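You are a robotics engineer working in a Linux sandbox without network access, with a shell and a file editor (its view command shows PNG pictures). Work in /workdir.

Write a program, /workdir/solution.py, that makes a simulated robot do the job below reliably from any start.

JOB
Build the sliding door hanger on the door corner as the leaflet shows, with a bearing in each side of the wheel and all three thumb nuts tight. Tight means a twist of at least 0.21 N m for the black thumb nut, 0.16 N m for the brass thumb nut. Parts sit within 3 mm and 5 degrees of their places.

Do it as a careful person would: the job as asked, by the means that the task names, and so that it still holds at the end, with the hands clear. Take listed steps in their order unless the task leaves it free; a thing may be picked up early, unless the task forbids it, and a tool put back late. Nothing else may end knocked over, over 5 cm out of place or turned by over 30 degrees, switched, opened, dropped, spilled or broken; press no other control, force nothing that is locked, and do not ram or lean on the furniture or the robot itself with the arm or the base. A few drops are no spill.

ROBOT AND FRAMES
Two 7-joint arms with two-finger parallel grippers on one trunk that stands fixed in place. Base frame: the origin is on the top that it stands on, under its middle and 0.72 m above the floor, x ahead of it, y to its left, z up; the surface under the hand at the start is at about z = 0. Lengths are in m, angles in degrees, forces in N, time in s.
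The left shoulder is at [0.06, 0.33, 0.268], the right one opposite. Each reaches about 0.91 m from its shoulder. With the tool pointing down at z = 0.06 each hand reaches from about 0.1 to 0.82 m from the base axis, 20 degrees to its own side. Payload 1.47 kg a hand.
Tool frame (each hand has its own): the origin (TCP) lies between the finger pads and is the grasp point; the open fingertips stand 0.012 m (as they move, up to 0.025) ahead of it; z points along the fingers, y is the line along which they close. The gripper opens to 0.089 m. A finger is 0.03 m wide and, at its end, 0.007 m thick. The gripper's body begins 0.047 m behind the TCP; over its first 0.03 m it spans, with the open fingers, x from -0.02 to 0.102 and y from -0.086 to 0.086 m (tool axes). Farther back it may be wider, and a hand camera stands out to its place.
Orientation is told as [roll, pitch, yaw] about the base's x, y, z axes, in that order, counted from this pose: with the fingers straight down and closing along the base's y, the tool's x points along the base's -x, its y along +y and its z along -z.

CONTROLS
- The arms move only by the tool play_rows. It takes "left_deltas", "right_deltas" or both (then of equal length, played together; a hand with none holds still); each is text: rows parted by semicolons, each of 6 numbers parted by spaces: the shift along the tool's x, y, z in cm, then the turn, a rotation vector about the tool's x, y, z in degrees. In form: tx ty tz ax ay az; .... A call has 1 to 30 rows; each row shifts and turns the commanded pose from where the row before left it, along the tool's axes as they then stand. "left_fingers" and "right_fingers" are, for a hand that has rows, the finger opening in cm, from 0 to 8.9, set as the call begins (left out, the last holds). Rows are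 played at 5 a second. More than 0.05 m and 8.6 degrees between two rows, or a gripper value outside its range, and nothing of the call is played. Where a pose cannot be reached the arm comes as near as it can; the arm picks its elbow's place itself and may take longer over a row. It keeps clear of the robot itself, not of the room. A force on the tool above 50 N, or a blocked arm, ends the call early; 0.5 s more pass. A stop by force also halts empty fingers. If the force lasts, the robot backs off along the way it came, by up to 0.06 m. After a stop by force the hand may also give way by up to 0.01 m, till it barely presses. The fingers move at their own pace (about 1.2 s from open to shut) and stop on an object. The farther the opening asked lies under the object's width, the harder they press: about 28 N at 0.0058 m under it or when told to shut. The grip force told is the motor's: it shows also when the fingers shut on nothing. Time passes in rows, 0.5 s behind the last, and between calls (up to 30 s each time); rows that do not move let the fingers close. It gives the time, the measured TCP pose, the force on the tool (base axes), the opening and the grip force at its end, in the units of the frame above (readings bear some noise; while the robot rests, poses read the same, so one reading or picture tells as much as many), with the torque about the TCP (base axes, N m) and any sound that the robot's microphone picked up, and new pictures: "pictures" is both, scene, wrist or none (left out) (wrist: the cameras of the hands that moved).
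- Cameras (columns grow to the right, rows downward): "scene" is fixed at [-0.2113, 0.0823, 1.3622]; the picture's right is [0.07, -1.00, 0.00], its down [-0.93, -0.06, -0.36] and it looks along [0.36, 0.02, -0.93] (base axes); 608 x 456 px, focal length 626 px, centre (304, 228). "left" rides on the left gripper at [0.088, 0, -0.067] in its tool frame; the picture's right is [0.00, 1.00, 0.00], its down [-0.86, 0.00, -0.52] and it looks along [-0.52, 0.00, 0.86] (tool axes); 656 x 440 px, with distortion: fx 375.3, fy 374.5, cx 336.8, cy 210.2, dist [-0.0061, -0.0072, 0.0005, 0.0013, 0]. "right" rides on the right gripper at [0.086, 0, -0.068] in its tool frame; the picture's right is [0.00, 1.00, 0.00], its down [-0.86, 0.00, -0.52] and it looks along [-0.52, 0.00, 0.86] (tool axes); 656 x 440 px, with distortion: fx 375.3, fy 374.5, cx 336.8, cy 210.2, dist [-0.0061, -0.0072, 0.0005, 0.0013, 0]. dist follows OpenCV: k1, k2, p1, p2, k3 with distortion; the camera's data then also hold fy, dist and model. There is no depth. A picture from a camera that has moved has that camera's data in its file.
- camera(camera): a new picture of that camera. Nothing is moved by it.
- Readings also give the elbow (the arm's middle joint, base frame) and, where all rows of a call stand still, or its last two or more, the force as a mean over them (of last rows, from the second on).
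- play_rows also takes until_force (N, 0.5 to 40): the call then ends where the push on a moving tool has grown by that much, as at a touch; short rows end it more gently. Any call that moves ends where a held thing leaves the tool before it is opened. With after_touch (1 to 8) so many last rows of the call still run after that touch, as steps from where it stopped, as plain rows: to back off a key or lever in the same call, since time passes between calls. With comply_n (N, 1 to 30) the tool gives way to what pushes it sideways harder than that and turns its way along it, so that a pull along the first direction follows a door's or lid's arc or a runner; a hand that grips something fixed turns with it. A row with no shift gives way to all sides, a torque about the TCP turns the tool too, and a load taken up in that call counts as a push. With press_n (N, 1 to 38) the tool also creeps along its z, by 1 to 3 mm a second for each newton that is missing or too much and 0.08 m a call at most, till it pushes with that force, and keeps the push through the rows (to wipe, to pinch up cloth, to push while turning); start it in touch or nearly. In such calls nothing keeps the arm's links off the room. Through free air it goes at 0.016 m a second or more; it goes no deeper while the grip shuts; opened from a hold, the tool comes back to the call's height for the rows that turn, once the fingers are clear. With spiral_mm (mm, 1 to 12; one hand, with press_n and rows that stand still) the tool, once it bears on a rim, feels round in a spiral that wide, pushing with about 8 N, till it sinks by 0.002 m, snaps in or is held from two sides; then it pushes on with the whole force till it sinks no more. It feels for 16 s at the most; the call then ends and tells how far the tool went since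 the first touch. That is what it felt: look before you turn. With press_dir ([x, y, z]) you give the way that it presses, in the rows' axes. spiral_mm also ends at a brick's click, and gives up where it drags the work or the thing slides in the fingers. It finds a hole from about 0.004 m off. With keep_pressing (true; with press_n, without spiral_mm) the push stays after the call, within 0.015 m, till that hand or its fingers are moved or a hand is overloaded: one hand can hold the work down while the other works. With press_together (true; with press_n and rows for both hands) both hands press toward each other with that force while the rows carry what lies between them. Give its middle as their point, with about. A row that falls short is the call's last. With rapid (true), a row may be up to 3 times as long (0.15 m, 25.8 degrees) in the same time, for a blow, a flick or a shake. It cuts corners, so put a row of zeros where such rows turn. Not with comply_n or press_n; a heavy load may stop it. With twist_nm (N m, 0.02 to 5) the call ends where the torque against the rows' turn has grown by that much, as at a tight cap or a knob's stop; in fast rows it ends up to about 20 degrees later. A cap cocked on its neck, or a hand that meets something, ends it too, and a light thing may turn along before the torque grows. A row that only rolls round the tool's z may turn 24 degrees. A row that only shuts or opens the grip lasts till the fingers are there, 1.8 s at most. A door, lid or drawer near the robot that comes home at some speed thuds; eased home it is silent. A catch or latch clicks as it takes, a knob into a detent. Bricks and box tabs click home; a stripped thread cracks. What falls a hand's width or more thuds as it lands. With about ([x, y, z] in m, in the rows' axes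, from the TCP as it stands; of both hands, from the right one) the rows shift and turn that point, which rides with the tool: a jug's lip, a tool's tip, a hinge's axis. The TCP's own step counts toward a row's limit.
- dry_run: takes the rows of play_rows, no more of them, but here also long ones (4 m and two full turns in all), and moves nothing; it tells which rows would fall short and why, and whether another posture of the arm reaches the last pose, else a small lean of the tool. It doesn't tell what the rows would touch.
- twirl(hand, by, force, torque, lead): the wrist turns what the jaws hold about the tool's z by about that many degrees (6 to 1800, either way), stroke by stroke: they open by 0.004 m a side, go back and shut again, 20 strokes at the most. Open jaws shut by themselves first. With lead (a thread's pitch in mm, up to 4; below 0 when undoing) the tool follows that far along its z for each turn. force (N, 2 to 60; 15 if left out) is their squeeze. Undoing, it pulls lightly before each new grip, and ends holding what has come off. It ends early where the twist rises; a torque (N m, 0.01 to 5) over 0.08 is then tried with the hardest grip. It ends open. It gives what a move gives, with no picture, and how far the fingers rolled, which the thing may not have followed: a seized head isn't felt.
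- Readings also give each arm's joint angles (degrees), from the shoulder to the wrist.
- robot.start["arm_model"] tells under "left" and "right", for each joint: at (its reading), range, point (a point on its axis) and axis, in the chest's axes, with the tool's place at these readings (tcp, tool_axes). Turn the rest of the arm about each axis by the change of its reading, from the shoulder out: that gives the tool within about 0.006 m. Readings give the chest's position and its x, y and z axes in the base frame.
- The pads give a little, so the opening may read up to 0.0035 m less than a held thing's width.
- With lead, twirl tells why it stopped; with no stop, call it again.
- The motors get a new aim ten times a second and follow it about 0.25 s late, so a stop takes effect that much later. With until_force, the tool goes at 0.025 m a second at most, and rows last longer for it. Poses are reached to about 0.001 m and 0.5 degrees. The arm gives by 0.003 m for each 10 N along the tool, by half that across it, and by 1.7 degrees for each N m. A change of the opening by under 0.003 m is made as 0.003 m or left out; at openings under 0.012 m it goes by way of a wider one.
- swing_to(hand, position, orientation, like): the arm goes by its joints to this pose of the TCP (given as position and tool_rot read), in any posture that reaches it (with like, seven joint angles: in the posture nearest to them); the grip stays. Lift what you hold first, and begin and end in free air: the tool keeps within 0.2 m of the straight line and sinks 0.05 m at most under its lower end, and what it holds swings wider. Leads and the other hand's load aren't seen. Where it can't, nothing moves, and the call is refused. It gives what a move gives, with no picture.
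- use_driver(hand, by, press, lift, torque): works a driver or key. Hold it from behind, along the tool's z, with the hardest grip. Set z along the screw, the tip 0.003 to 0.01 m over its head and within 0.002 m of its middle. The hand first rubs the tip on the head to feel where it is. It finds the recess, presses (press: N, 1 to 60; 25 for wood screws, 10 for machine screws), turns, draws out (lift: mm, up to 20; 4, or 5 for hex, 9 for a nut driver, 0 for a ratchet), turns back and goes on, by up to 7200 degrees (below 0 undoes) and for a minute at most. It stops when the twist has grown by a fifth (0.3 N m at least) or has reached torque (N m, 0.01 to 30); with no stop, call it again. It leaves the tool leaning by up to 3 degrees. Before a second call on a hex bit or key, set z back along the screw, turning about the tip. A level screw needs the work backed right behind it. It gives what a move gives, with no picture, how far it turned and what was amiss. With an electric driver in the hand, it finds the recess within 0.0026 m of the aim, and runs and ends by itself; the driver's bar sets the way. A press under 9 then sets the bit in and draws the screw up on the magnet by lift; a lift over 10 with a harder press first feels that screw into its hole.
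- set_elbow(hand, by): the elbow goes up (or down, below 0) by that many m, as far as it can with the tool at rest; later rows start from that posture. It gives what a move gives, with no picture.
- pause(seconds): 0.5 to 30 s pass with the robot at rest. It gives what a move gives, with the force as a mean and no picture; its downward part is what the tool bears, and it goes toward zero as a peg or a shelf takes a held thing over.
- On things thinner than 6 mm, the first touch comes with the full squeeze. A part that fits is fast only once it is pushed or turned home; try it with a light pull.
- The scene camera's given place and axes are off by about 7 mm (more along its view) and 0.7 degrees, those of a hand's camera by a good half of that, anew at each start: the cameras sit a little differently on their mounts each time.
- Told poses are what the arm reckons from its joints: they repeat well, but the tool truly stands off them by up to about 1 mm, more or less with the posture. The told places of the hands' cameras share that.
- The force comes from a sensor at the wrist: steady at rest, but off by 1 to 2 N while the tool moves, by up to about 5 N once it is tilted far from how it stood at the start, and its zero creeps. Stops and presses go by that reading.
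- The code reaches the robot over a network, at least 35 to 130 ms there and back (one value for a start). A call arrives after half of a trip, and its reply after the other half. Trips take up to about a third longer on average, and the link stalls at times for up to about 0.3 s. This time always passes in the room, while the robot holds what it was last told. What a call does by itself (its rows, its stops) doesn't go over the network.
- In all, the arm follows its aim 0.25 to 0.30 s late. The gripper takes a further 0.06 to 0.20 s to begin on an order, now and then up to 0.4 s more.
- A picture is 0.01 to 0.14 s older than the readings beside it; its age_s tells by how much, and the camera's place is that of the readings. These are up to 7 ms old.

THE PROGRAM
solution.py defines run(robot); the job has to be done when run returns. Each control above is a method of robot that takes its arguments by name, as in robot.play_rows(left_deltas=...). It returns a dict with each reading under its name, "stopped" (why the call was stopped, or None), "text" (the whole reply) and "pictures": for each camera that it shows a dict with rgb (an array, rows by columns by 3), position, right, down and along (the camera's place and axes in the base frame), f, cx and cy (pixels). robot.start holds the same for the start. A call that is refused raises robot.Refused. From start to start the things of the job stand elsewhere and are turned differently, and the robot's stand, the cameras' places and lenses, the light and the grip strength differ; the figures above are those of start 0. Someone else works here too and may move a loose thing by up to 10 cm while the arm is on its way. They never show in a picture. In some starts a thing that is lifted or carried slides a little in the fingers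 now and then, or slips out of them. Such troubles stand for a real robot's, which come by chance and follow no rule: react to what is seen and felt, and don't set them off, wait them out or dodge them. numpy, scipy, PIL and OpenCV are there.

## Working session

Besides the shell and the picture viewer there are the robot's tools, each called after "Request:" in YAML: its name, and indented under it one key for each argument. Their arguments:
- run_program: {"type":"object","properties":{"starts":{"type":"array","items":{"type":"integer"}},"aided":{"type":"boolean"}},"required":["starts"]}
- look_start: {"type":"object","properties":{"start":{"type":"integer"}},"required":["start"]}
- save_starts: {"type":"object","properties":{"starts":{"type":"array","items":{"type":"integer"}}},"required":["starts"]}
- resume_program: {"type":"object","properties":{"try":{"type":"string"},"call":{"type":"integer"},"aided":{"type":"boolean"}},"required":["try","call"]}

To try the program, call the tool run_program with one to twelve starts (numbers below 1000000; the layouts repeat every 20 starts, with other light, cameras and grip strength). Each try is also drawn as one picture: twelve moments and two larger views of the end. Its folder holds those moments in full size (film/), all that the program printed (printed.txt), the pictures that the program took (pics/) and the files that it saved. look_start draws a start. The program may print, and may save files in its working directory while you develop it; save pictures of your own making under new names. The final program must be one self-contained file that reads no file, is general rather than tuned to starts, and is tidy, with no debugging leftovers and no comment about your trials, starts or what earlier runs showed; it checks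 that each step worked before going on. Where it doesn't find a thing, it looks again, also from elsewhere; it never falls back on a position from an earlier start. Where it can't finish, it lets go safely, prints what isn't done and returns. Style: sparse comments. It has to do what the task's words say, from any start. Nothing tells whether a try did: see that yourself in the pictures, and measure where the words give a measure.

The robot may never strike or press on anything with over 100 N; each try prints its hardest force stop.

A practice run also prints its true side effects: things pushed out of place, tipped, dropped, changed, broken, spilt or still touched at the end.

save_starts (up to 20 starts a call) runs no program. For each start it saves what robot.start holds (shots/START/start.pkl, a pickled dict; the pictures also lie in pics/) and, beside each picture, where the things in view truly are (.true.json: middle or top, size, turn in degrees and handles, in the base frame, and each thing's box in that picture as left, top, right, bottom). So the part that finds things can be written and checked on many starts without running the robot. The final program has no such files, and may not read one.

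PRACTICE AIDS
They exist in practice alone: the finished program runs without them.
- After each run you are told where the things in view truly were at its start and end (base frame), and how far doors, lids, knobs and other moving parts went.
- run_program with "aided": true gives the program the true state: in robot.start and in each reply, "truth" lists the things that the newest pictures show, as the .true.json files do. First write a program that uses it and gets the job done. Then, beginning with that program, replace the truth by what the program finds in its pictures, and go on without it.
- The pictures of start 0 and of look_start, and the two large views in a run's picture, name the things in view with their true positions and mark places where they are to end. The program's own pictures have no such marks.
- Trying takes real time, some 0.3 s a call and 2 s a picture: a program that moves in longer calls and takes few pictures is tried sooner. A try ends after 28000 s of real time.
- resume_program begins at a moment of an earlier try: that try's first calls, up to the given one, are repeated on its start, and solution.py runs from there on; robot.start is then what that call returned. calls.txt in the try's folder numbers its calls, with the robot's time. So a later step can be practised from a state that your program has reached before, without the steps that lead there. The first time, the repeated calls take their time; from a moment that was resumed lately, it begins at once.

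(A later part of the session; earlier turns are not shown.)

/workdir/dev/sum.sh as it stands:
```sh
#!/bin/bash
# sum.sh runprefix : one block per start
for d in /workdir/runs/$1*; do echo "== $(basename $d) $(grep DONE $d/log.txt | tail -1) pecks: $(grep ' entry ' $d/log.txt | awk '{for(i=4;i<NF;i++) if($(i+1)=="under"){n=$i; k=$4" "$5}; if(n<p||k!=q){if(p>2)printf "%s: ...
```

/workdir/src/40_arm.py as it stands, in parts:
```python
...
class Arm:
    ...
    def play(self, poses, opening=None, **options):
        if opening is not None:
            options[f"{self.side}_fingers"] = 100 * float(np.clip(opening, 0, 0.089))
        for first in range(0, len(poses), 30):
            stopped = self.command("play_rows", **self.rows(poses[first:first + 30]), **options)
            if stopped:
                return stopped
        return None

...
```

Request:
run_program:
  starts: [148,152,157,160,161,162,163,164]
  aided: true

```text
start 148: the program ran to its end; ended at 1101 s after 359 calls; force stops 0; side effects: none; picture: runs/027_start148/film.png
truly, at the start (base frame, m): axle bolt middle [0.438, -0.205, 0.03], turned -63.0 degrees; ball bearing middle [0.344, -0.267, 0.004], turned -174.0 degrees; grooved wheel middle [0.197, -0.281, 0.011], turned 94.0 degrees; steel spacer middle [0.294, -0.213, 0.005], turned -3.0 degrees; hanger strap middle [0.221, -0.008, 0.021], turned -74.0 degrees; black washer middle [0.36, 0.39, 0.024], turned -90.0 degrees; black washer middle [0.36, 0.33, 0.024], turned -90.0 degrees; brass washer middle [0.36, 0.27, 0.024], turned -90.0 degrees; black thumb nut middle [0.276, 0.209, 0.006], turned 45.0 degrees; black thumb nut middle [0.333, 0.466, 0.006], turned -46.0 degrees; brass thumb nut middle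 [0.191, 0.232, 0.006], turned 56.0 degrees; strap rest middle [0.221, -0.008, 0.009], turned -74.0 degrees; washer board middle [0.4, 0.33, 0.014], turned -90.0 degrees; leaflet middle [0.684, 0.145, 0.133], turned -79.0 degrees
truly, at the end (base frame, m): axle bolt middle [0.4, -0.075, 0.044], turned -94.0 degrees; ball bearing middle [0.4, -0.075, 0.038], turned 170.0 degrees; grooved wheel middle [0.4, -0.075, 0.031], turned 70.0 degrees; hanger strap middle [0.4, 0.023, 0.056], turned -90.0 degrees; black washer middle [0.4, 0.04, 0.059], turned -102.0 degrees; black washer middle [0.4, 0.12, 0.059], turned -91.0 degrees; brass washer middle [0.4, -0.075, 0.06], turned -79.0 degrees; black thumb nut middle [0.4, 0.12, 0.067], turned 61.0 degrees; black thumb nut middle [0.4, 0.04, 0.067], turned -89.0 degrees; brass thumb nut middle [0.4, -0.075, 0.067], turned 61.0 degrees; washer board middle [0.4, 0.33, 0.014], turned -90.0 degrees; tape measure middle [0.73, 0.5, 0.033], turned -101.0 degrees
The hanger is built and its three thumb nuts are tight.

start 152: the program ran to its end; ended at 295 s after 159 calls; force stops 0; side effects: none; picture: runs/027_start152/film.png
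truly, at the start (base frame, m): axle bolt middle [0.212, -0.355, 0.03], turned -74.0 degrees; ball bearing middle [0.382, -0.184, 0.004], turned 142.0 degrees; ball bearing middle [0.374, -0.257, 0.004], turned 13.0 degrees; grooved wheel middle [0.17, -0.168, 0.011], turned -161.0 degrees; steel spacer middle [0.245, -0.159, 0.005], turned -39.0 degrees; hanger strap middle [0.111, 0.068, 0.021], turned -97.0 degrees; black washer middle [0.307, 0.427, 0.024], turned -91.0 degrees; black washer middle [0.306, 0.367, 0.024], turned -91.0 degrees; brass washer middle [0.304, 0.307, 0.024], turned -91.0 degrees; black thumb nut middle [0.464, 0.243, 0.006], turned 120.0 degrees; black thumb nut middle [0.273, 0.516, 0.006], turned -162.0 degrees; brass thumb nut middle [0.102, 0.232, 0.006], turned 73.0 degrees; washer board middle [0.346, 0.366, 0.014], turned -91.0 degrees; leaflet middle [0.572, -0.028, 0.133], turned -87.0 degrees; strap rest middle [0.111, 0.067, 0.009], turned -97.0 degrees
truly, at the end (base frame, m): axle bolt middle [0.473, -0.335, 0.007], turned 164.0 degrees; ball bearing middle [0.382, -0.184, 0.004], turned 142.0 degrees; ball bearing middle [0.374, -0.257, 0.004], turned 13.0 degrees; grooved wheel middle [0.17, -0.168, 0.011], turned -161.0 degrees; steel spacer middle [0.245, -0.159, 0.005], turned -39.0 degrees; hanger strap middle [0.111, 0.068, 0.021], turned -97.0 degrees; black washer middle [0.307, 0.427, 0.024], turned -91.0 degrees; black washer middle [0.306, 0.367, 0.024], turned -91.0 degrees; brass washer middle [0.304, 0.307, 0.024], turned -91.0 degrees; black thumb nut middle [0.464, 0.243, 0.006], turned 120.0 degrees; black thumb nut middle [0.273, 0.516, 0.006], turned -162.0 degrees; brass thumb nut middle [0.102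, 0.232, 0.006], turned 73.0 degrees; washer board middle [0.346, 0.366, 0.014], turned -91.0 degrees; spring clamp middle [0.652, -0.388, 0.012], turned -83.0 degrees
axle bolt: stopped in row 8 (right hand): the held thing left the tool; the commanded pose is now the measured one
axle bolt: stopped in row 9 (right hand): the held thing left the tool; the commanded pose is now the measured one
axle bolt: the right hand fell short of its aim
axle bolt: the right hand fell short of its aim
axle bolt: the right hand fell short of its aim
axle bolt: the right hand fell short of its aim
axle bolt: the right hand fell short of its aim
Stopped: the axle bolt could not be fitted. Not fitted: axle bolt, bearing, wheel, bearing, spacer, strap, brass washer, black washer, black washer, black thumb nut, black thumb nut, brass thumb nut.

start 157: the program ran to its end; ended at 1065 s after 358 calls; force stops 0; side effects: none; picture: runs/027_start157/film.png
truly, at the start (base frame, m): axle bolt middle [0.39, -0.448, 0.03], turned 140.0 degrees; ball bearing middle [0.182, -0.38, 0.004], turned -122.0 degrees; ball bearing middle [0.494, -0.294, 0.004], turned -148.0 degrees; grooved wheel middle [0.394, -0.324, 0.011], turned 122.0 degrees; steel spacer middle [0.538, -0.204, 0.005], turned -91.0 degrees; hanger strap middle [0.273, -0.158, 0.021], turned -85.0 degrees; black washer middle [0.322, 0.327, 0.024], turned -79.0 degrees; black washer middle [0.334, 0.268, 0.024], turned -79.0 degrees; brass washer middle [0.345, 0.209, 0.024], turned -79.0 degrees; black thumb nut middle [0.182, 0.121, 0.006], turned -149.0 degrees; black thumb nut middle [0.572, 0.116, 0.006], turned -8.0 degrees; brass thumb nut middle [0.389, 0.246, 0.018], turned 61.0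 degrees; washer board middle [0.373, 0.275, 0.014], turned -79.0 degrees; strap rest middle [0.273, -0.159, 0.009], turned -85.0 degrees; leaflet middle [0.669, -0.152, 0.133], turned -91.0 degrees
truly, at the end (base frame, m): axle bolt middle [0.4, -0.175, 0.044], turned 147.0 degrees; ball bearing middle [0.4, -0.175, 0.038], turned 149.0 degrees; grooved wheel middle [0.4, -0.175, 0.031], turned 120.0 degrees; hanger strap middle [0.4, -0.077, 0.056], turned -90.0 degrees; black washer middle [0.4, -0.06, 0.059], turned -77.0 degrees; black washer middle [0.4, 0.02, 0.059], turned -70.0 degrees; brass washer middle [0.4, -0.175, 0.06], turned -59.0 degrees; black thumb nut middle [0.4, -0.06, 0.067], turned -102.0 degrees; black thumb nut middle [0.4, 0.02, 0.067], turned -103.0 degrees; brass thumb nut middle [0.4, -0.175, 0.067], turned 72.0 degrees; washer board middle [0.373, 0.275, 0.014], turned -79.0 degrees; spring clamp middle [0.752, -0.538, 0.012], turned -83.0 degrees; tape measure middle [0.73, 0.4, 0.033], turned -101.0 degrees
strap: stopped in row 8 (right hand): the held thing left the tool; the commanded pose is now the measured one
The hanger is built and its three thumb nuts are tight.

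start 160: the program ran to its end; ended at 1102 s after 353 calls; force stops 0; side effects: none; picture: runs/027_start160/film.png
truly, at the start (base frame, m): axle bolt middle [0.165, -0.184, 0.03], turned -15.0 degrees; ball bearing middle [0.442, -0.113, 0.004], turned 141.0 degrees; ball bearing middle [0.102, 0.029, 0.004], turned 156.0 degrees; grooved wheel middle [0.212, -0.007, 0.011], turned -65.0 degrees; steel spacer middle [0.443, -0.228, 0.005], turned -43.0 degrees; hanger strap middle [0.238, 0.22, 0.021], turned -87.0 degrees; black washer middle [0.357, 0.484, 0.024], turned -83.0 degrees; black washer middle [0.364, 0.424, 0.024], turned -83.0 degrees; brass washer middle [0.371, 0.364, 0.024], turned -83.0 degrees; black thumb nut middle [0.565, 0.333, 0.006], turned -42.0 degrees; black thumb nut middle [0.543, 0.124, 0.006], turned 76.0 degrees; brass thumb nut middle [0.417, 0.397, 0.018], turned -73.0 degrees; leaflet middle [0.677, 0.064, 0.133], turned -90.0 degrees; washer board middle [0.404, 0.429, 0.014], turned -83.0 degrees; strap rest middle [0.238, 0.22, 0.009], turned -87.0 degrees; tape measure middle [0.73, 0.6, 0.033], turned -101.0 degrees
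truly, at the end (base frame, m): axle bolt middle [0.4, 0.025, 0.044], turned -34.0 degrees; grooved wheel middle [0.4, 0.025, 0.031], turned -129.0 degrees; hanger strap middle [0.399, 0.122, 0.056], turned -90.0 degrees; black washer middle [0.4, 0.22, 0.059], turned -113.0 degrees; black washer middle [0.4, 0.14, 0.059], turned -104.0 degrees; brass washer middle [0.4, 0.025, 0.06], turned -93.0 degrees; black thumb nut middle [0.4, 0.14, 0.067], turned -64.0 degrees; black thumb nut middle [0.4, 0.22, 0.067], turned -119.0 degrees; brass thumb nut middle [0.4, 0.025, 0.067], turned -84.0 degrees; washer board middle [0.404, 0.429, 0.014], turned -83.0 degrees; tape measure middle [0.73, 0.6, 0.033], turned -101.0 degrees; strap rest middle [0.238, 0.22, 0.009], turned -87.0 degrees
The hanger is built and its three thumb nuts are tight.

start 161: the program ran to its end; ended at 936 s after 527 calls; force stops 0; side effects: none; picture: runs/027_start161/film.png
truly, at the start (base frame, m): axle bolt middle [0.193, -0.139, 0.03], turned 144.0 degrees; ball bearing middle [0.374, -0.34, 0.004], turned -151.0 degrees; ball bearing middle [0.337, -0.24, 0.004], turned -112.0 degrees; grooved wheel middle [0.472, -0.255, 0.011], turned -102.0 degrees; steel spacer middle [0.405, -0.252, 0.005], turned 67.0 degrees; hanger strap middle [0.217, 0.048, 0.021], turned -94.0 degrees; black washer middle [0.36, 0.39, 0.024], turned -90.0 degrees; black washer middle [0.36, 0.33, 0.024], turned -90.0 degrees; brass washer middle [0.36, 0.27, 0.024], turned -90.0 degrees; black thumb nut middle [0.228, 0.348, 0.006], turned 165.0 degrees; black thumb nut middle [0.554, 0.413, 0.006], turned 154.0 degrees; brass thumb nut middle [0.294, 0.19, 0.006], turned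 -159.0 degrees; washer board middle [0.4, 0.33, 0.014], turned -90.0 degrees; leaflet middle [0.673, 0.104, 0.133], turned -93.0 degrees; strap rest middle [0.217, 0.047, 0.009], turned -94.0 degrees
truly, at the end (base frame, m): axle bolt middle [0.4, -0.075, 0.044], turned 90.0 degrees; ball bearing middle [0.4, -0.075, 0.038], turned -135.0 degrees; grooved wheel middle [0.4, -0.075, 0.031], turned -112.0 degrees; steel spacer middle [0.4, -0.075, 0.047], turned 56.0 degrees; hanger strap middle [0.314, 0.044, 0.012], turned -90.0 degrees; black washer middle [0.36, 0.39, 0.024], turned -90.0 degrees; black washer middle [0.36, 0.33, 0.024], turned -90.0 degrees; brass washer middle [0.36, 0.27, 0.024], turned -90.0 degrees; black thumb nut middle [0.228, 0.348, 0.006], turned 165.0 degrees; black thumb nut middle [0.554, 0.413, 0.006], turned 154.0 degrees; brass thumb nut middle [0.294, 0.19, 0.006], turned -159.0 degrees; washer board middle [0.4, 0.33, 0.014], turned -90.0 degrees; tape measure middle [0.73, 0.5, 0.033], turned -101.0 degrees
strap: stopped in row 5 (right hand): the held thing left the tool; the commanded pose is now the measured one
strap: no hand can get at it
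strap: no hand can get at it
strap: no hand can get at it
strap: no hand can get at it
strap: no hand can get at it
strap: no hand can get at it
strap: no hand can get at it
strap: no hand can get at it
Stopped: the strap could not be fitted. Not fitted: strap, brass washer, black washer, black washer, black thumb nut, black thumb nut, brass thumb nut.

start 162: the program ran to its end; ended at 1635 s after 786 calls; force stops 0; side effects: none; picture: runs/027_start162/film.png
truly, at the start (base frame, m): axle bolt middle [0.302, -0.16, 0.03], turned 146.0 degrees; ball bearing middle [0.331, -0.086, 0.004], turned 89.0 degrees; ball bearing middle [0.409, -0.238, 0.004], turned -163.0 degrees; grooved wheel middle [0.048, -0.166, 0.011], turned -153.0 degrees; steel spacer middle [0.151, -0.117, 0.005], turned -31.0 degrees; hanger strap middle [0.128, 0.083, 0.021], turned -94.0 degrees; black washer middle [0.307, 0.519, 0.024], turned -93.0 degrees; black washer middle [0.304, 0.459, 0.024], turned -93.0 degrees; brass washer middle [0.301, 0.4, 0.024], turned -93.0 degrees; black thumb nut middle [0.431, 0.517, 0.012], turned 35.0 degrees; brass thumb nut middle [0.407, 0.375, 0.018], turned -58.0 degrees; leaflet middle [0.59, 0.09, 0.133], turned -82.0 degrees; washer board middle [0.344, 0.458, 0.014], turned -93.0 degrees; tape measure middle [0.63, 0.6, 0.033], turned -101.0 degrees; strap rest middle [0.128, 0.083, 0.009], turned -94.0 degrees
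truly, at the end (base frame, m): axle bolt middle [0.3, 0.025, 0.044], turned 150.0 degrees; ball bearing middle [0.3, 0.025, 0.038], turned -168.0 degrees; grooved wheel middle [0.3, 0.026, 0.031], turned 162.0 degrees; steel spacer middle [0.3, 0.026, 0.047], turned -101.0 degrees; hanger strap middle [0.3, 0.123, 0.056], turned -90.0 degrees; black washer middle [0.3, 0.219, 0.06], turned -134.0 degrees; black washer middle [0.3, 0.14, 0.059], turned -136.0 degrees; brass washer middle [0.3, 0.025, 0.06], turned -111.0 degrees; black thumb nut middle [0.3, 0.219, 0.067], turned 118.0 degrees; black thumb nut middle [0.3, 0.14, 0.067], turned 62.0 degrees; brass thumb nut middle [0.407, 0.375, 0.018], turned -58.0 degrees; washer board middle [0.344, 0.458, 0.014], turned -93.0 degrees; tape measure middle [0.63, 0.6, 0.033], turned -101.0 degrees; spring clamp middle [0.652, -0.339, 0.012], turned -83.0 degrees
black thumb nut: stopped in row 9 (left hand): the held thing left the tool; the commanded pose is now the measured one
black thumb nut: it has turned in the fingers
black thumb nut: stopped in row 15 (left hand): the held thing left the tool; the commanded pose is now the measured one
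black thumb nut: the grip shut on nothing
black thumb nut: it is not on its post
Stopped: no black thumb nut was found. Not fitted: black thumb nut, brass thumb nut.

start 163: the program ran to its end; ended at 1083 s after 361 calls; force stops 0; side effects: none; picture: runs/027_start163/film.png
truly, at the start (base frame, m): axle bolt middle [0.335, -0.267, 0.03], turned 98.0 degrees; ball bearing middle [0.137, -0.007, 0.004], turned -78.0 degrees; ball bearing middle [0.491, -0.248, 0.004], turned -68.0 degrees; grooved wheel middle [0.158, -0.166, 0.011], turned 93.0 degrees; steel spacer middle [0.4, -0.414, 0.005], turned 89.0 degrees; hanger strap middle [0.271, -0.064, 0.021], turned -81.0 degrees; black washer middle [0.355, 0.369, 0.024], turned -85.0 degrees; black washer middle [0.361, 0.31, 0.024], turned -85.0 degrees; brass washer middle [0.366, 0.25, 0.024], turned -85.0 degrees; black thumb nut middle [0.18, 0.284, 0.006], turned -131.0 degrees; black thumb nut middle [0.596, 0.229, 0.006], turned 142.0 degrees; brass thumb nut middle [0.365, 0.46, 0.006], turned 43.0 degrees; leaflet middle [0.679, -0.083, 0.133], turned -101.0 degrees; washer board middle [0.4, 0.313, 0.014], turned -85.0 degrees; strap rest middle [0.271, -0.065, 0.009], turned -81.0 degrees
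truly, at the end (base frame, m): axle bolt middle [0.4, -0.075, 0.044], turned 86.0 degrees; grooved wheel middle [0.4, -0.075, 0.031], turned 169.0 degrees; hanger strap middle [0.4, 0.023, 0.056], turned -90.0 degrees; black washer middle [0.4, 0.121, 0.059], turned -97.0 degrees; black washer middle [0.4, 0.04, 0.059], turned -85.0 degrees; brass washer middle [0.4, -0.075, 0.06], turned -76.0 degrees; black thumb nut middle [0.4, 0.04, 0.067], turned -133.0 degrees; black thumb nut middle [0.4, 0.12, 0.067], turned 137.0 degrees; brass thumb nut middle [0.4, -0.075, 0.067], turned 19.0 degrees; washer board middle [0.4, 0.313, 0.014], turned -85.0 degrees; tape measure middle [0.73, 0.5, 0.033], turned -101.0 degrees
bearing: stopped in row 9 (right hand): the held thing left the tool; the commanded pose is now the measured one
The hanger is built and its three thumb nuts are tight.

start 164: the program ran to its end; ended at 1155 s after 392 calls; force stops 0; side effects: none; picture: runs/027_start164/film.png
truly, at the start (base frame, m): axle bolt middle [0.279, -0.452, 0.03], turned -23.0 degrees; ball bearing middle [0.57, 0.048, 0.004], turned 121.0 degrees; ball bearing middle [0.43, -0.224, 0.004], turned -73.0 degrees; grooved wheel middle [0.238, -0.111, 0.011], turned 66.0 degrees; steel spacer middle [0.374, -0.368, 0.005], turned 77.0 degrees; hanger strap middle [0.219, 0.078, 0.021], turned -58.0 degrees; black washer middle [0.363, 0.41, 0.024], turned -93.0 degrees; black washer middle [0.36, 0.35, 0.024], turned -93.0 degrees; brass washer middle [0.357, 0.291, 0.024], turned -93.0 degrees; black thumb nut middle [0.295, 0.475, 0.006], turned 166.0 degrees; black thumb nut middle [0.186, 0.337, 0.006], turned -22.0 degrees; brass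 thumb nut middle [0.26, 0.289, 0.006], turned 9.0 degrees; washer board middle [0.4, 0.348, 0.014], turned -93.0 degrees; strap rest middle [0.219, 0.077, 0.009], turned -58.0 degrees; leaflet middle [0.712, 0.082, 0.133], turned -88.0 degrees
truly, at the end (base frame, m): ball bearing middle [0.4, -0.075, 0.038], turned -105.0 degrees; grooved wheel middle [0.4, -0.075, 0.031], turned 12.0 degrees; hanger strap middle [0.399, 0.022, 0.056], turned -90.0 degrees; black washer middle [0.4, 0.04, 0.059], turned -103.0 degrees; black washer middle [0.4, 0.12, 0.059], turned -96.0 degrees; black thumb nut middle [0.4, 0.04, 0.067], turned 114.0 degrees; black thumb nut middle [0.4, 0.12, 0.067], turned -28.0 degrees; brass thumb nut middle [0.4, -0.075, 0.067], turned -62.0 degrees; washer board middle [0.4, 0.348, 0.014], turned -93.0 degrees; tape measure middle [0.73, 0.5, 0.033], turned -101.0 degrees
black thumb nut: it is not where it was seen
The hanger is built and its three thumb nuts are tight.
```

```bash
cd /workdir && dev/sum.sh 027
```

```text
== 027_start148 358 1095 DONE 12 brass thumb nut real 1804 pecks: 
== 027_start152 70 116 DONE 0 None real 186 pecks: 
95 162 SETBACK axle bolt (right hand): the held thing left the tool
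153 284 SETBACK axle bolt (right hand): the held thing left the tool
154 287 SETBACK axle bolt the right hand fell short of its aim
155 288 SETBACK axle bolt the right hand fell short of its aim
156 289 SETBACK axle bolt the right hand fell short of its aim
157 291 SETBACK axle bolt the right hand fell short of its aim
158 292 SETBACK axle bolt the right hand fell short of its aim
== 027_start157 357 1058 DONE 12 brass thumb nut real 1676 pecks: 
193 333 SETBACK strap (right hand): the held thing left the tool
== 027_start160 352 1097 DONE 12 brass thumb nut real 1746 pecks: 
== 027_start161 164 285 DONE 5 spacer real 399 pecks: 
175 302 SETBACK strap (right hand): the held thing left the tool
182 313 SETBACK strap no hand can get at it
229 390 SETBACK strap no hand can get at it
275 469 SETBACK strap no hand can get at it
322 551 SETBACK strap no hand can get at it
374 647 SETBACK strap no hand can get at it
421 724 SETBACK strap no hand can get at it
473 827 SETBACK strap no hand can get at it
== 027_start162 366 788 DONE 10 black thumb nut real 1204 pecks: 
289 516 SETBACK black thumb nut (left hand): the held thing left the tool
569 1173 SETBACK black thumb nut it has turned in the fingers
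572 1179 SETBACK black thumb nut (left hand): the held thing left the tool
593 1237 SETBACK black thumb nut the grip shut on nothing
598 1250 SETBACK black thumb nut it is not on its post
== 027_start163 360 1077 DONE 12 brass thumb nut real 1739 pecks: 
143 267 SETBACK bearing (right hand): the held thing left the tool
== 027_start164 391 1150 DONE 12 brass thumb nut real 1886 pecks: 
272 488 SETBACK black thumb nut it is not where it was seen
```

```bash
cd /workdir && awk '$1>92' runs/027_start152/log.txt | grep -v " dry .*0.1600" | awk '$1<97||$1>118' | sed "s/play_rows //; s/'right_deltas'/n/; s/; the commanded.*//" | cut -c1-215 | tail -42 | head -36
```

```text
125 231  cmd r {n: 13, 'right_fingers': 2.4} [0.3120 -0.4591 0.1085] [-0.3, -29.6, 82.3] F [0.2, 0.1, 0.5] o 0.0244 0.1000 j [-3, -15, -41, 152, 17, 58, 44]  
126 231 confirm axle bolt v126 score 0.56 moved [-0.1, -0.5, 0.0] tilt 87.2 err [-1.1 -1.1 -0. ] tilt 94 dyaw -28.5
127 232  cmd r {n: 3} [0.3140 -0.4336 0.0628] [0.2, -30.1, 82.3] F [-0.1, -0.2, 0.4] o 0.0244 0.0000 j [1, -8, -41, 156, 27, 50, 38]  
128 232 confirm axle bolt v128 score 0.56 moved [0.1, 0.2, -0.0] tilt 87.1 err [-0.9 -0.9 -0. ] tilt 94 dyaw -28.1
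129 234  cmd r {n: 6} [0.3163 -0.4245 0.0475] [0.2, -30.1, 81.8] F [-0.1, 0.0, 0.6] o 0.0244 0.0000 j [3, -4, -40, 157, 32, 47, 35]  
130 240  cmd r {n: 24, 'until_force': 4} [0.3183 -0.4137 0.0294] [0.2, -30.1, 82.3] F [0.1, 0.0, 1.4] o 0.0244 0.1000 j [5, 0, -39, 157, 39, 45, 30] STOP stopped in row 24 (right hand): the force on the tool changed
131 241  cmd r {n: 2} [0.3183 -0.4137 0.0295] [0.2, -30.1, 82.3] F [0.1, -0.1, 1.0] o 0.0244 0.0000 j [5, 0, -39, 157, 39, 45, 30]  
132 242  cmd r {n: 2, 'right_fingers': 0.2} [0.3181 -0.4138 0.0303] [0.2, -30.1, 82.3] F [0.1, 0.1, 0.7] o 0.0095 16.6 j [5, 0, -39, 157, 39, 45, 30]  
133 245  cmd r {n: 8} [0.3144 -0.4385 0.0809] [0.2, -30.1, 82.3] F [0.2, -0.2, 0.1] o 0.0095 16.8 j [-1, -11, -40, 155, 23, 53, 41]  
134 245 held axle bolt v134 score 0.44 moved [-0.1, 0.0, 0.0] tilt 87.1 err [-0.9 -1.   0.4] tilt 94 dyaw 28.9
135 246  cmd r {n: 4} [0.3104 -0.4699 0.1351] [0.1, -30.1, 82.3] F [0.2, -0.2, 0.0] o 0.0095 16.4 j [-6, -17, -40, 148, 15, 64, 46]  
136 246 dry right [0.2367 -0.4976 0.0847] [0.0000 60.0 243.5] right hand would fall short: row 12, 13, 14, 15 (row 12: the arm would meet the robot's body; short by 0.002 m
137 246 dry right [0.2567 -0.4976 0.0847] [0.0000 60.0 240.4] every row is in reach
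138 255  cmd r {n: 30} [0.3384 -0.4678 0.0849] [0.4, 60.1, -159.7] F [1.0, -0.2, 0.0] o 0.0095 16.4 j [43, -51, -130, 153, -129, -24, 17]  
139 256  cmd r {n: 3} [0.3386 -0.4675 0.0470] [-0.5, 59.9, -160.5] F [0.7, -0.1, 0.3] o 0.0095 16.5 j [46, -59, -136, 150, -131, -19, 13]  
140 259  cmd r {n: 21, 'until_force': 3} [0.3378 -0.4674 0.0342] [-0.5, 60.0, -160.6] F [0.9, -0.2, 1.1] o 0.0095 16.3 j [46, -62, -138, 149, -132, -18, 11] STOP stopped in row 15 (right hand): the force on the tool
141 261  cmd r {n: 2, 'right_fingers': 1.95} [0.3378 -0.4674 0.0342] [-0.5, 60.0, -160.6] F [1.0, -0.1, 0.9] o 0.0196 0.0000 j [46, -62, -138, 149, -132, -18, 11]  
142 263  cmd r {n: 7} [0.2765 -0.4898 0.0720] [-0.5, 60.0, -160.6] F [0.8, -0.1, 0.7] o 0.0196 0.1000 j [44, -45, -141, 149, -137, -36, 17]  
143 263 dry right [0.3597 -0.4594 0.0631] [0.0000 0.0000 183.4] every row is in reach
143 263 grasp axle bolt [0.3597 -0.4594 0.0305] right 160 0 0.0000 0.0240 cost 7.5 [0, 0]
144 268  cmd r {n: 18, 'right_fingers': 2.4} [0.3607 -0.4588 0.1444] [0.1, 0.0, 160.3] F [0.1, 0.2, 0.7] o 0.0235 0.1000 j [43, 60, -101, 130, -119, -79, 113]  
145 268 confirm axle bolt v145 score 0.66 moved [-1.5, -0.9, -0.1] tilt 0.0 err [-0.8 -0.4  0.4] tilt 0 dyaw -0.7
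146 269  cmd r {n: 3} [0.3577 -0.4608 0.1112] [0.1, -0.1, 159.7] F [0.0, 0.3, 0.7] o 0.0235 0.1000 j [42, 61, -96, 133, -116, -75, 112]  
147 269 confirm axle bolt v147 score 0.66 moved [-0.1, -0.0, -0.2] tilt 0.0 err [-0.9 -0.4  0.2] tilt 0 dyaw -1.1
148 271  cmd r {n: 6} [0.3588 -0.4606 0.0923] [0.1, -0.1, 160.3] F [0.2, 0.5, 0.7] o 0.0235 0.1000 j [41, 61, -93, 134, -114, -73, 110]  
149 277  cmd r {n: 25, 'until_force': 4} [0.3589 -0.4606 0.0547] [0.0, -0.1, 159.8] F [0.1, 0.6, 0.6] o 0.0235 0.0000 j [39, 62, -87, 135, -109, -69, 108]  
150 278  cmd r {n: 2, 'right_fingers': 0.2} [0.3590 -0.4607 0.0547] [0.0, -0.1, 159.8] F [0.1, 0.5, 0.7] o 0.0095 20.0 j [39, 62, -87, 135, -109, -69, 108]  
151 281  cmd r {n: 8} [0.3585 -0.4602 0.1130] [0.0, -0.1, 159.8] F [0.2, 0.3, 0.1] o 0.0095 19.8 j [42, 61, -96, 132, -116, -75, 112]  
152 281 held axle bolt v152 score 0.55 moved [-0.3, 0.0, -0.0] tilt 0.1 err [-1.8  0.2 -0.4] tilt 0 dyaw -0.2
153 284  cmd r {n: 19} [0.4054 -0.2436 0.1443] [0.3, 0.2, 164.8] F [0.2, 0.4, 0.4] o 0.0011 0.2000 j [76, 63, -98, 124, -117, -82, 148] STOP heard: thud | stopped in row 9 (right hand): the held thing left the tool
153 284 SETBACK axle bolt stopped in row 9 (right hand): the held thing left the tool
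154 287  cmd r {n: 13, 'right_fingers': 8.9} [0.4047 -0.2452 0.1910] [0.0, 0.4, 133.0] F [0.2, 0.9, 0.5] o 0.0888 0.0000 j [74, 72, -108, 121, -115, -95, 176]  right hand out of reach, approached as far as the arm c
154 287 SETBACK axle bolt the right hand fell short of its aim
155 288  cmd r {n: 18, 'right_fingers': 8.9} [0.4040 -0.2473 0.1916] [0.0, 0.3, 132.6] F [0.0, 0.7, 0.9] o 0.0888 0.1000 j [73, 71, -108, 121, -115, -94, 176]  right hand out of reach, approached as far as the arm c
155 288 SETBACK axle bolt the right hand fell short of its aim
156 289  cmd r {n: 18, 'right_fingers': 8.9} [0.4025 -0.2502 0.1924] [-0.1, 0.2, 132.0] F [0.3, 0.7, 0.7] o 0.0888 0.1000 j [73, 71, -108, 122, -115, -95, 175]  right hand out of reach, approached as far as the arm 
```

```bash
cd /workdir && wc -l src/*.py && cat src/00_head.py src/10_shapes.py
```

```text
   79 src/00_head.py
  113 src/10_shapes.py
  240 src/20_view.py
  253 src/30_find.py
  190 src/40_arm.py
  108 src/45_plan.py
  579 src/50_job.py
 1562 total
"""Builds the sliding door hanger on the door corner, guided by the two wrist cameras."""
from dataclasses import dataclass, replace

import cv2
import numpy as np
from scipy.spatial.transform import Rotation

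UP = np.array([0.0, 0.0, 1.0])
FINGERS_DOWN = np.diag([-1.0, 1.0, -1.0])
SHOULDER = {"right": np.array([0.06, -0.33, 0.268]), "left": np.array([0.06, 0.33, 0.268])}

# The fixture's frame: origin under the hex pocket, x across the board, y toward the door.
BOARD_TOP, DOOR_TOP, POST_TOP, POCKET_FLOOR, WHEEL_TOP = 0.018, 0.053, 0.073, 0.013, 0.0425
BOARD = (-0.070, 0.125, -0.065, 0.275)
DOOR = (-0.050, 0.120, 0.075, 0.265)
BENCH, WALL = (-0.45, 0.29, -0.525, 0.745), 0.43
POSTS = (0.0, 0.115, 0.195)
SCREWS = ((-0.056, -0.051), (0.112, -0.051), (0.111, 0.053), (-0.057, 0.257))
LEAFLET_LEAN, LEAFLET_HALF, LEAFLET_TOP, LEAFLET_DEPTH = 28.0, 0.21, 0.265, 0.195
TRAY_TOP, PEG_SEAT, REST_TOP = 0.012, 0.0228, 0.018


def turn(axis, degrees):
    return Rotation.from_euler(axis, degrees, degrees=True).as_matrix()


def spin(vector):
    return Rotation.from_rotvec(vector).as_matrix()


def wrap(angle, period=360.0):
    return (angle + period / 2) % period - period / 2


def bearing_of(vector):
    return float(np.degrees(np.arctan2(vector[1], vector[0])))


def within(points, bounds, margin=0.0):
    x, y = np.asarray(points)[..., 0], np.asarray(points)[..., 1]
    return (x > bounds[0] - margin) & (x < bounds[1] + margin) & (y > bounds[2] - margin) & (y < bounds[3] + margin)


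def tip_length(opening):
    """How far the fingertips stand ahead of the TCP."""
    return float(np.interp(opening, [0, 0.012, 0.026, 0.035, 0.05, 0.07, 0.089],
                           [0.0245, 0.0252, 0.0251, 0.0247, 0.0228, 0.0186, 0.0123]))


@dataclass
class Pose:
    at: np.ndarray
    axes: np.ndarray

    def __call__(self, points):
        return np.asarray(points) @ self.axes.T + self.at

    def __matmul__(self, other):
        return Pose(self(other.at), self.axes @ other.axes)

    def inverse(self):
        return Pose(-self.axes.T @ self.at, self.axes.T)

    def shifted(self, by):
        return Pose(self.at + by, self.axes)

    @property
    def yaw(self):
        return bearing_of(self.axes[:, 1]) - 90.0

    @property
    def tilt(self):
        return float(np.degrees(np.arccos(min(1.0, abs(self.axes[2, 2])))))


def level(x, y, z, yaw=0.0):
    return Pose(np.array([x, y, z], float), turn("z", yaw))


# ---- Edge models: rows of point, tangent, surface normal and a flag for outlines of round walls


def edges(points, tangents, normals, outline=0.0):
    return np.c_[points, np.broadcast_to(tangents, points.shape),
                 np.broadcast_to(normals, points.shape), np.full(len(points), outline)]


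def ring(radius, z, count=24, foot=False, centre=(0.0, 0.0)):
    angle = np.arange(count) * 2 * np.pi / count
    out = np.c_[np.cos(angle), np.sin(angle), np.zeros(count)]
    return edges(out * radius + [*centre, z], np.cross(UP, out), out if foot else UP)


def wall(radius, heights):
    rows = np.vstack([ring(radius, z, 24, foot=True) for z in heights])
    return edges(rows[:, :3], UP, rows[:, 6:9], 1.0)


def path(corners, z, spacing, foot=False):
    """Straight edges along corners that run anticlockwise round a body."""
    rows = []
    for a, b in zip(corners, corners[1:]):
        a, b = np.r_[a, z], np.r_[b, z]
        length = np.linalg.norm(b - a)
        count = max(2, round(length / spacing))
        share = (np.arange(count)[:, None] + 0.5) / count
        along = (b - a) / length
        rows.append(edges(a + share * (b - a), along, np.cross(along, UP) if foot else UP))
    return np.vstack(rows)


def box(x0, x1, y0, y1):
    return [(x0, y0), (x1, y0), (x1, y1), (x0, y1), (x0, y0)]


def hexagon(across_flats):
    angle = np.radians(np.arange(7) * 60 + 60)
    return list(np.c_[np.cos(angle), np.sin(angle)] * across_flats / np.sqrt(3))


def fixture_edges():
    x0, x1, y0, y1 = DOOR
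    frame = [(x0, y0), (x1, y0), (x1, 0.175), (0.05, 0.175), (0.05, y1), (x0, y1), (x0, y0)]
    return np.vstack([path(box(*BOARD), BOARD_TOP, 0.012), path(box(*BOARD), 0.0, 0.024, foot=True),
                      path(frame, DOOR_TOP, 0.012), path(hexagon(0.0178), BOARD_TOP, 0.003)]
                     + [ring(0.004, BOARD_TOP, 10, centre=screw) for screw in SCREWS]
                     + [ring(0.0036, POST_TOP, 10, centre=(0, y)) for y in POSTS[1:]])


def bolt_edges():
    return np.vstack([path(hexagon(0.0165), -0.0241, 0.0025), path(hexagon(0.017), -0.0305, 0.0025, foot=True),
                      wall(0.005, np.linspace(-0.018, 0.027, 14)), ring(0.0046, 0.0305, 14)])


def strap_edges():
    outline = box(-0.02, 0.02, -0.1225, 0.1225)
    return np.vstack([path(outline, 0.0025, 0.008), path(outline, -0.0025, 0.008, foot=True)]
                     + [ring(r, 0.0025, 16, centre=(0, y - 0.0975)) for r, y in zip((0.0055, 0.0045, 0.0045), POSTS)])


def leaflet_edges(rows_only=False):
    """The sheet's rim and printed panels, in a frame on the middle of its lower edge."""
    lines = [[(s, -0.2), (s, 0.2)] for s in (0.0, 0.0985, 0.187)]
    if not rows_only:
        lines += [[(0, y), (0.2, y)] for y in (-LEAFLET_HALF, 0.0995, LEAFLET_HALF)]
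        lines += [[(0.1, y), (0.2, y)] for y in (-0.0015, -0.1025)] + [box(0.0125, 0.0835, -0.1865, -0.0675)]
    flat = np.vstack([path(line, 0.0, 0.03 if rows_only else 0.012) for line in lines])
    raised = turn("y", LEAFLET_LEAN - 90).T
    return edges(flat[:, :3] @ raised, flat[:, 3:6] @ raised, UP @ raised)


@dataclass(eq=False)
class Kind:
    """A sort of part; its frame lies in its middle, with z along its bore or shank."""
    name: str
    colour: str
    radius: float
    height: float
    rim: float
    edges: np.ndarray
    stands_on: tuple = (0.0, TRAY_TOP)


def disc(name, colour, radius, height, rim, face_rings, **more):
    """A round part whose full width reaches down from its top by rim."""
    top = np.vstack([ring(r, height / 2, 28 if r > 0.007 else 14) for r in face_rings])
    underside, top_from_aside = top * [1, 1, -1, 1, 1, 1, 1, 1, -1, 1], ring(radius, height / 2, 28, True)
    underside[:28, 2], top_from_aside[:, 8] = height / 2 - rim, -1.0
    rows = np.vstack([top, ring(radius, height / 2 - rim, 28, True), underside, top_from_aside])
    return Kind(name, colour, radius, height, rim, rows, **more)


def washer(name, colour, radius, bore):
    """A thin disc, through which the lower rim of its bore shows."""
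    kind = disc(name, colour, radius, 0.003, 0.003, (radius, bore), stands_on=(PEG_SEAT, 0.0, TRAY_TOP))
    kind.edges = np.vstack([kind.edges, ring(bore, -0.0015, 14, foot=True) * [1, 1, 1, 1, 1, 1, -1, -1, 1, 1]])
    return kind


BOLT = Kind("axle bolt", "steel", 0.005, 0.061, 0.061, bolt_edges())
BEARING = disc("bearing", "red", 0.013, 0.008, 0.0073, (0.01235, 0.0107, 0.0077, 0.00565))
WHEEL = disc("wheel", "black", 0.029, 0.022, 0.0205, (0.0286, 0.0142))
SPACER = disc("spacer", "steel", 0.009, 0.010, 0.009, (0.0086, 0.0056))
STRAP = Kind("strap", "black", 0.020, 0.005, 0.005, strap_edges(), (REST_TOP, 0.0))
BLACK_WASHER = washer("black washer", "black", 0.01285, 0.0046)
BRASS_WASHER = washer("brass washer", "brass", 0.01485, 0.0056)
BLACK_NUT = disc("black thumb nut", "black", 0.014, 0.012, 0.0083, (0.014, 0.0045))
BRASS_NUT = disc("brass thumb nut", "brass", 0.016, 0.012, 0.0083, (0.016, 0.0055))
KINDS = (BOLT, BEARING, WHEEL, SPACER, STRAP, BLACK_WASHER, BRASS_WASHER, BLACK_NUT, BRASS_NUT)
FIXTURE_EDGES = fixture_edges()
```

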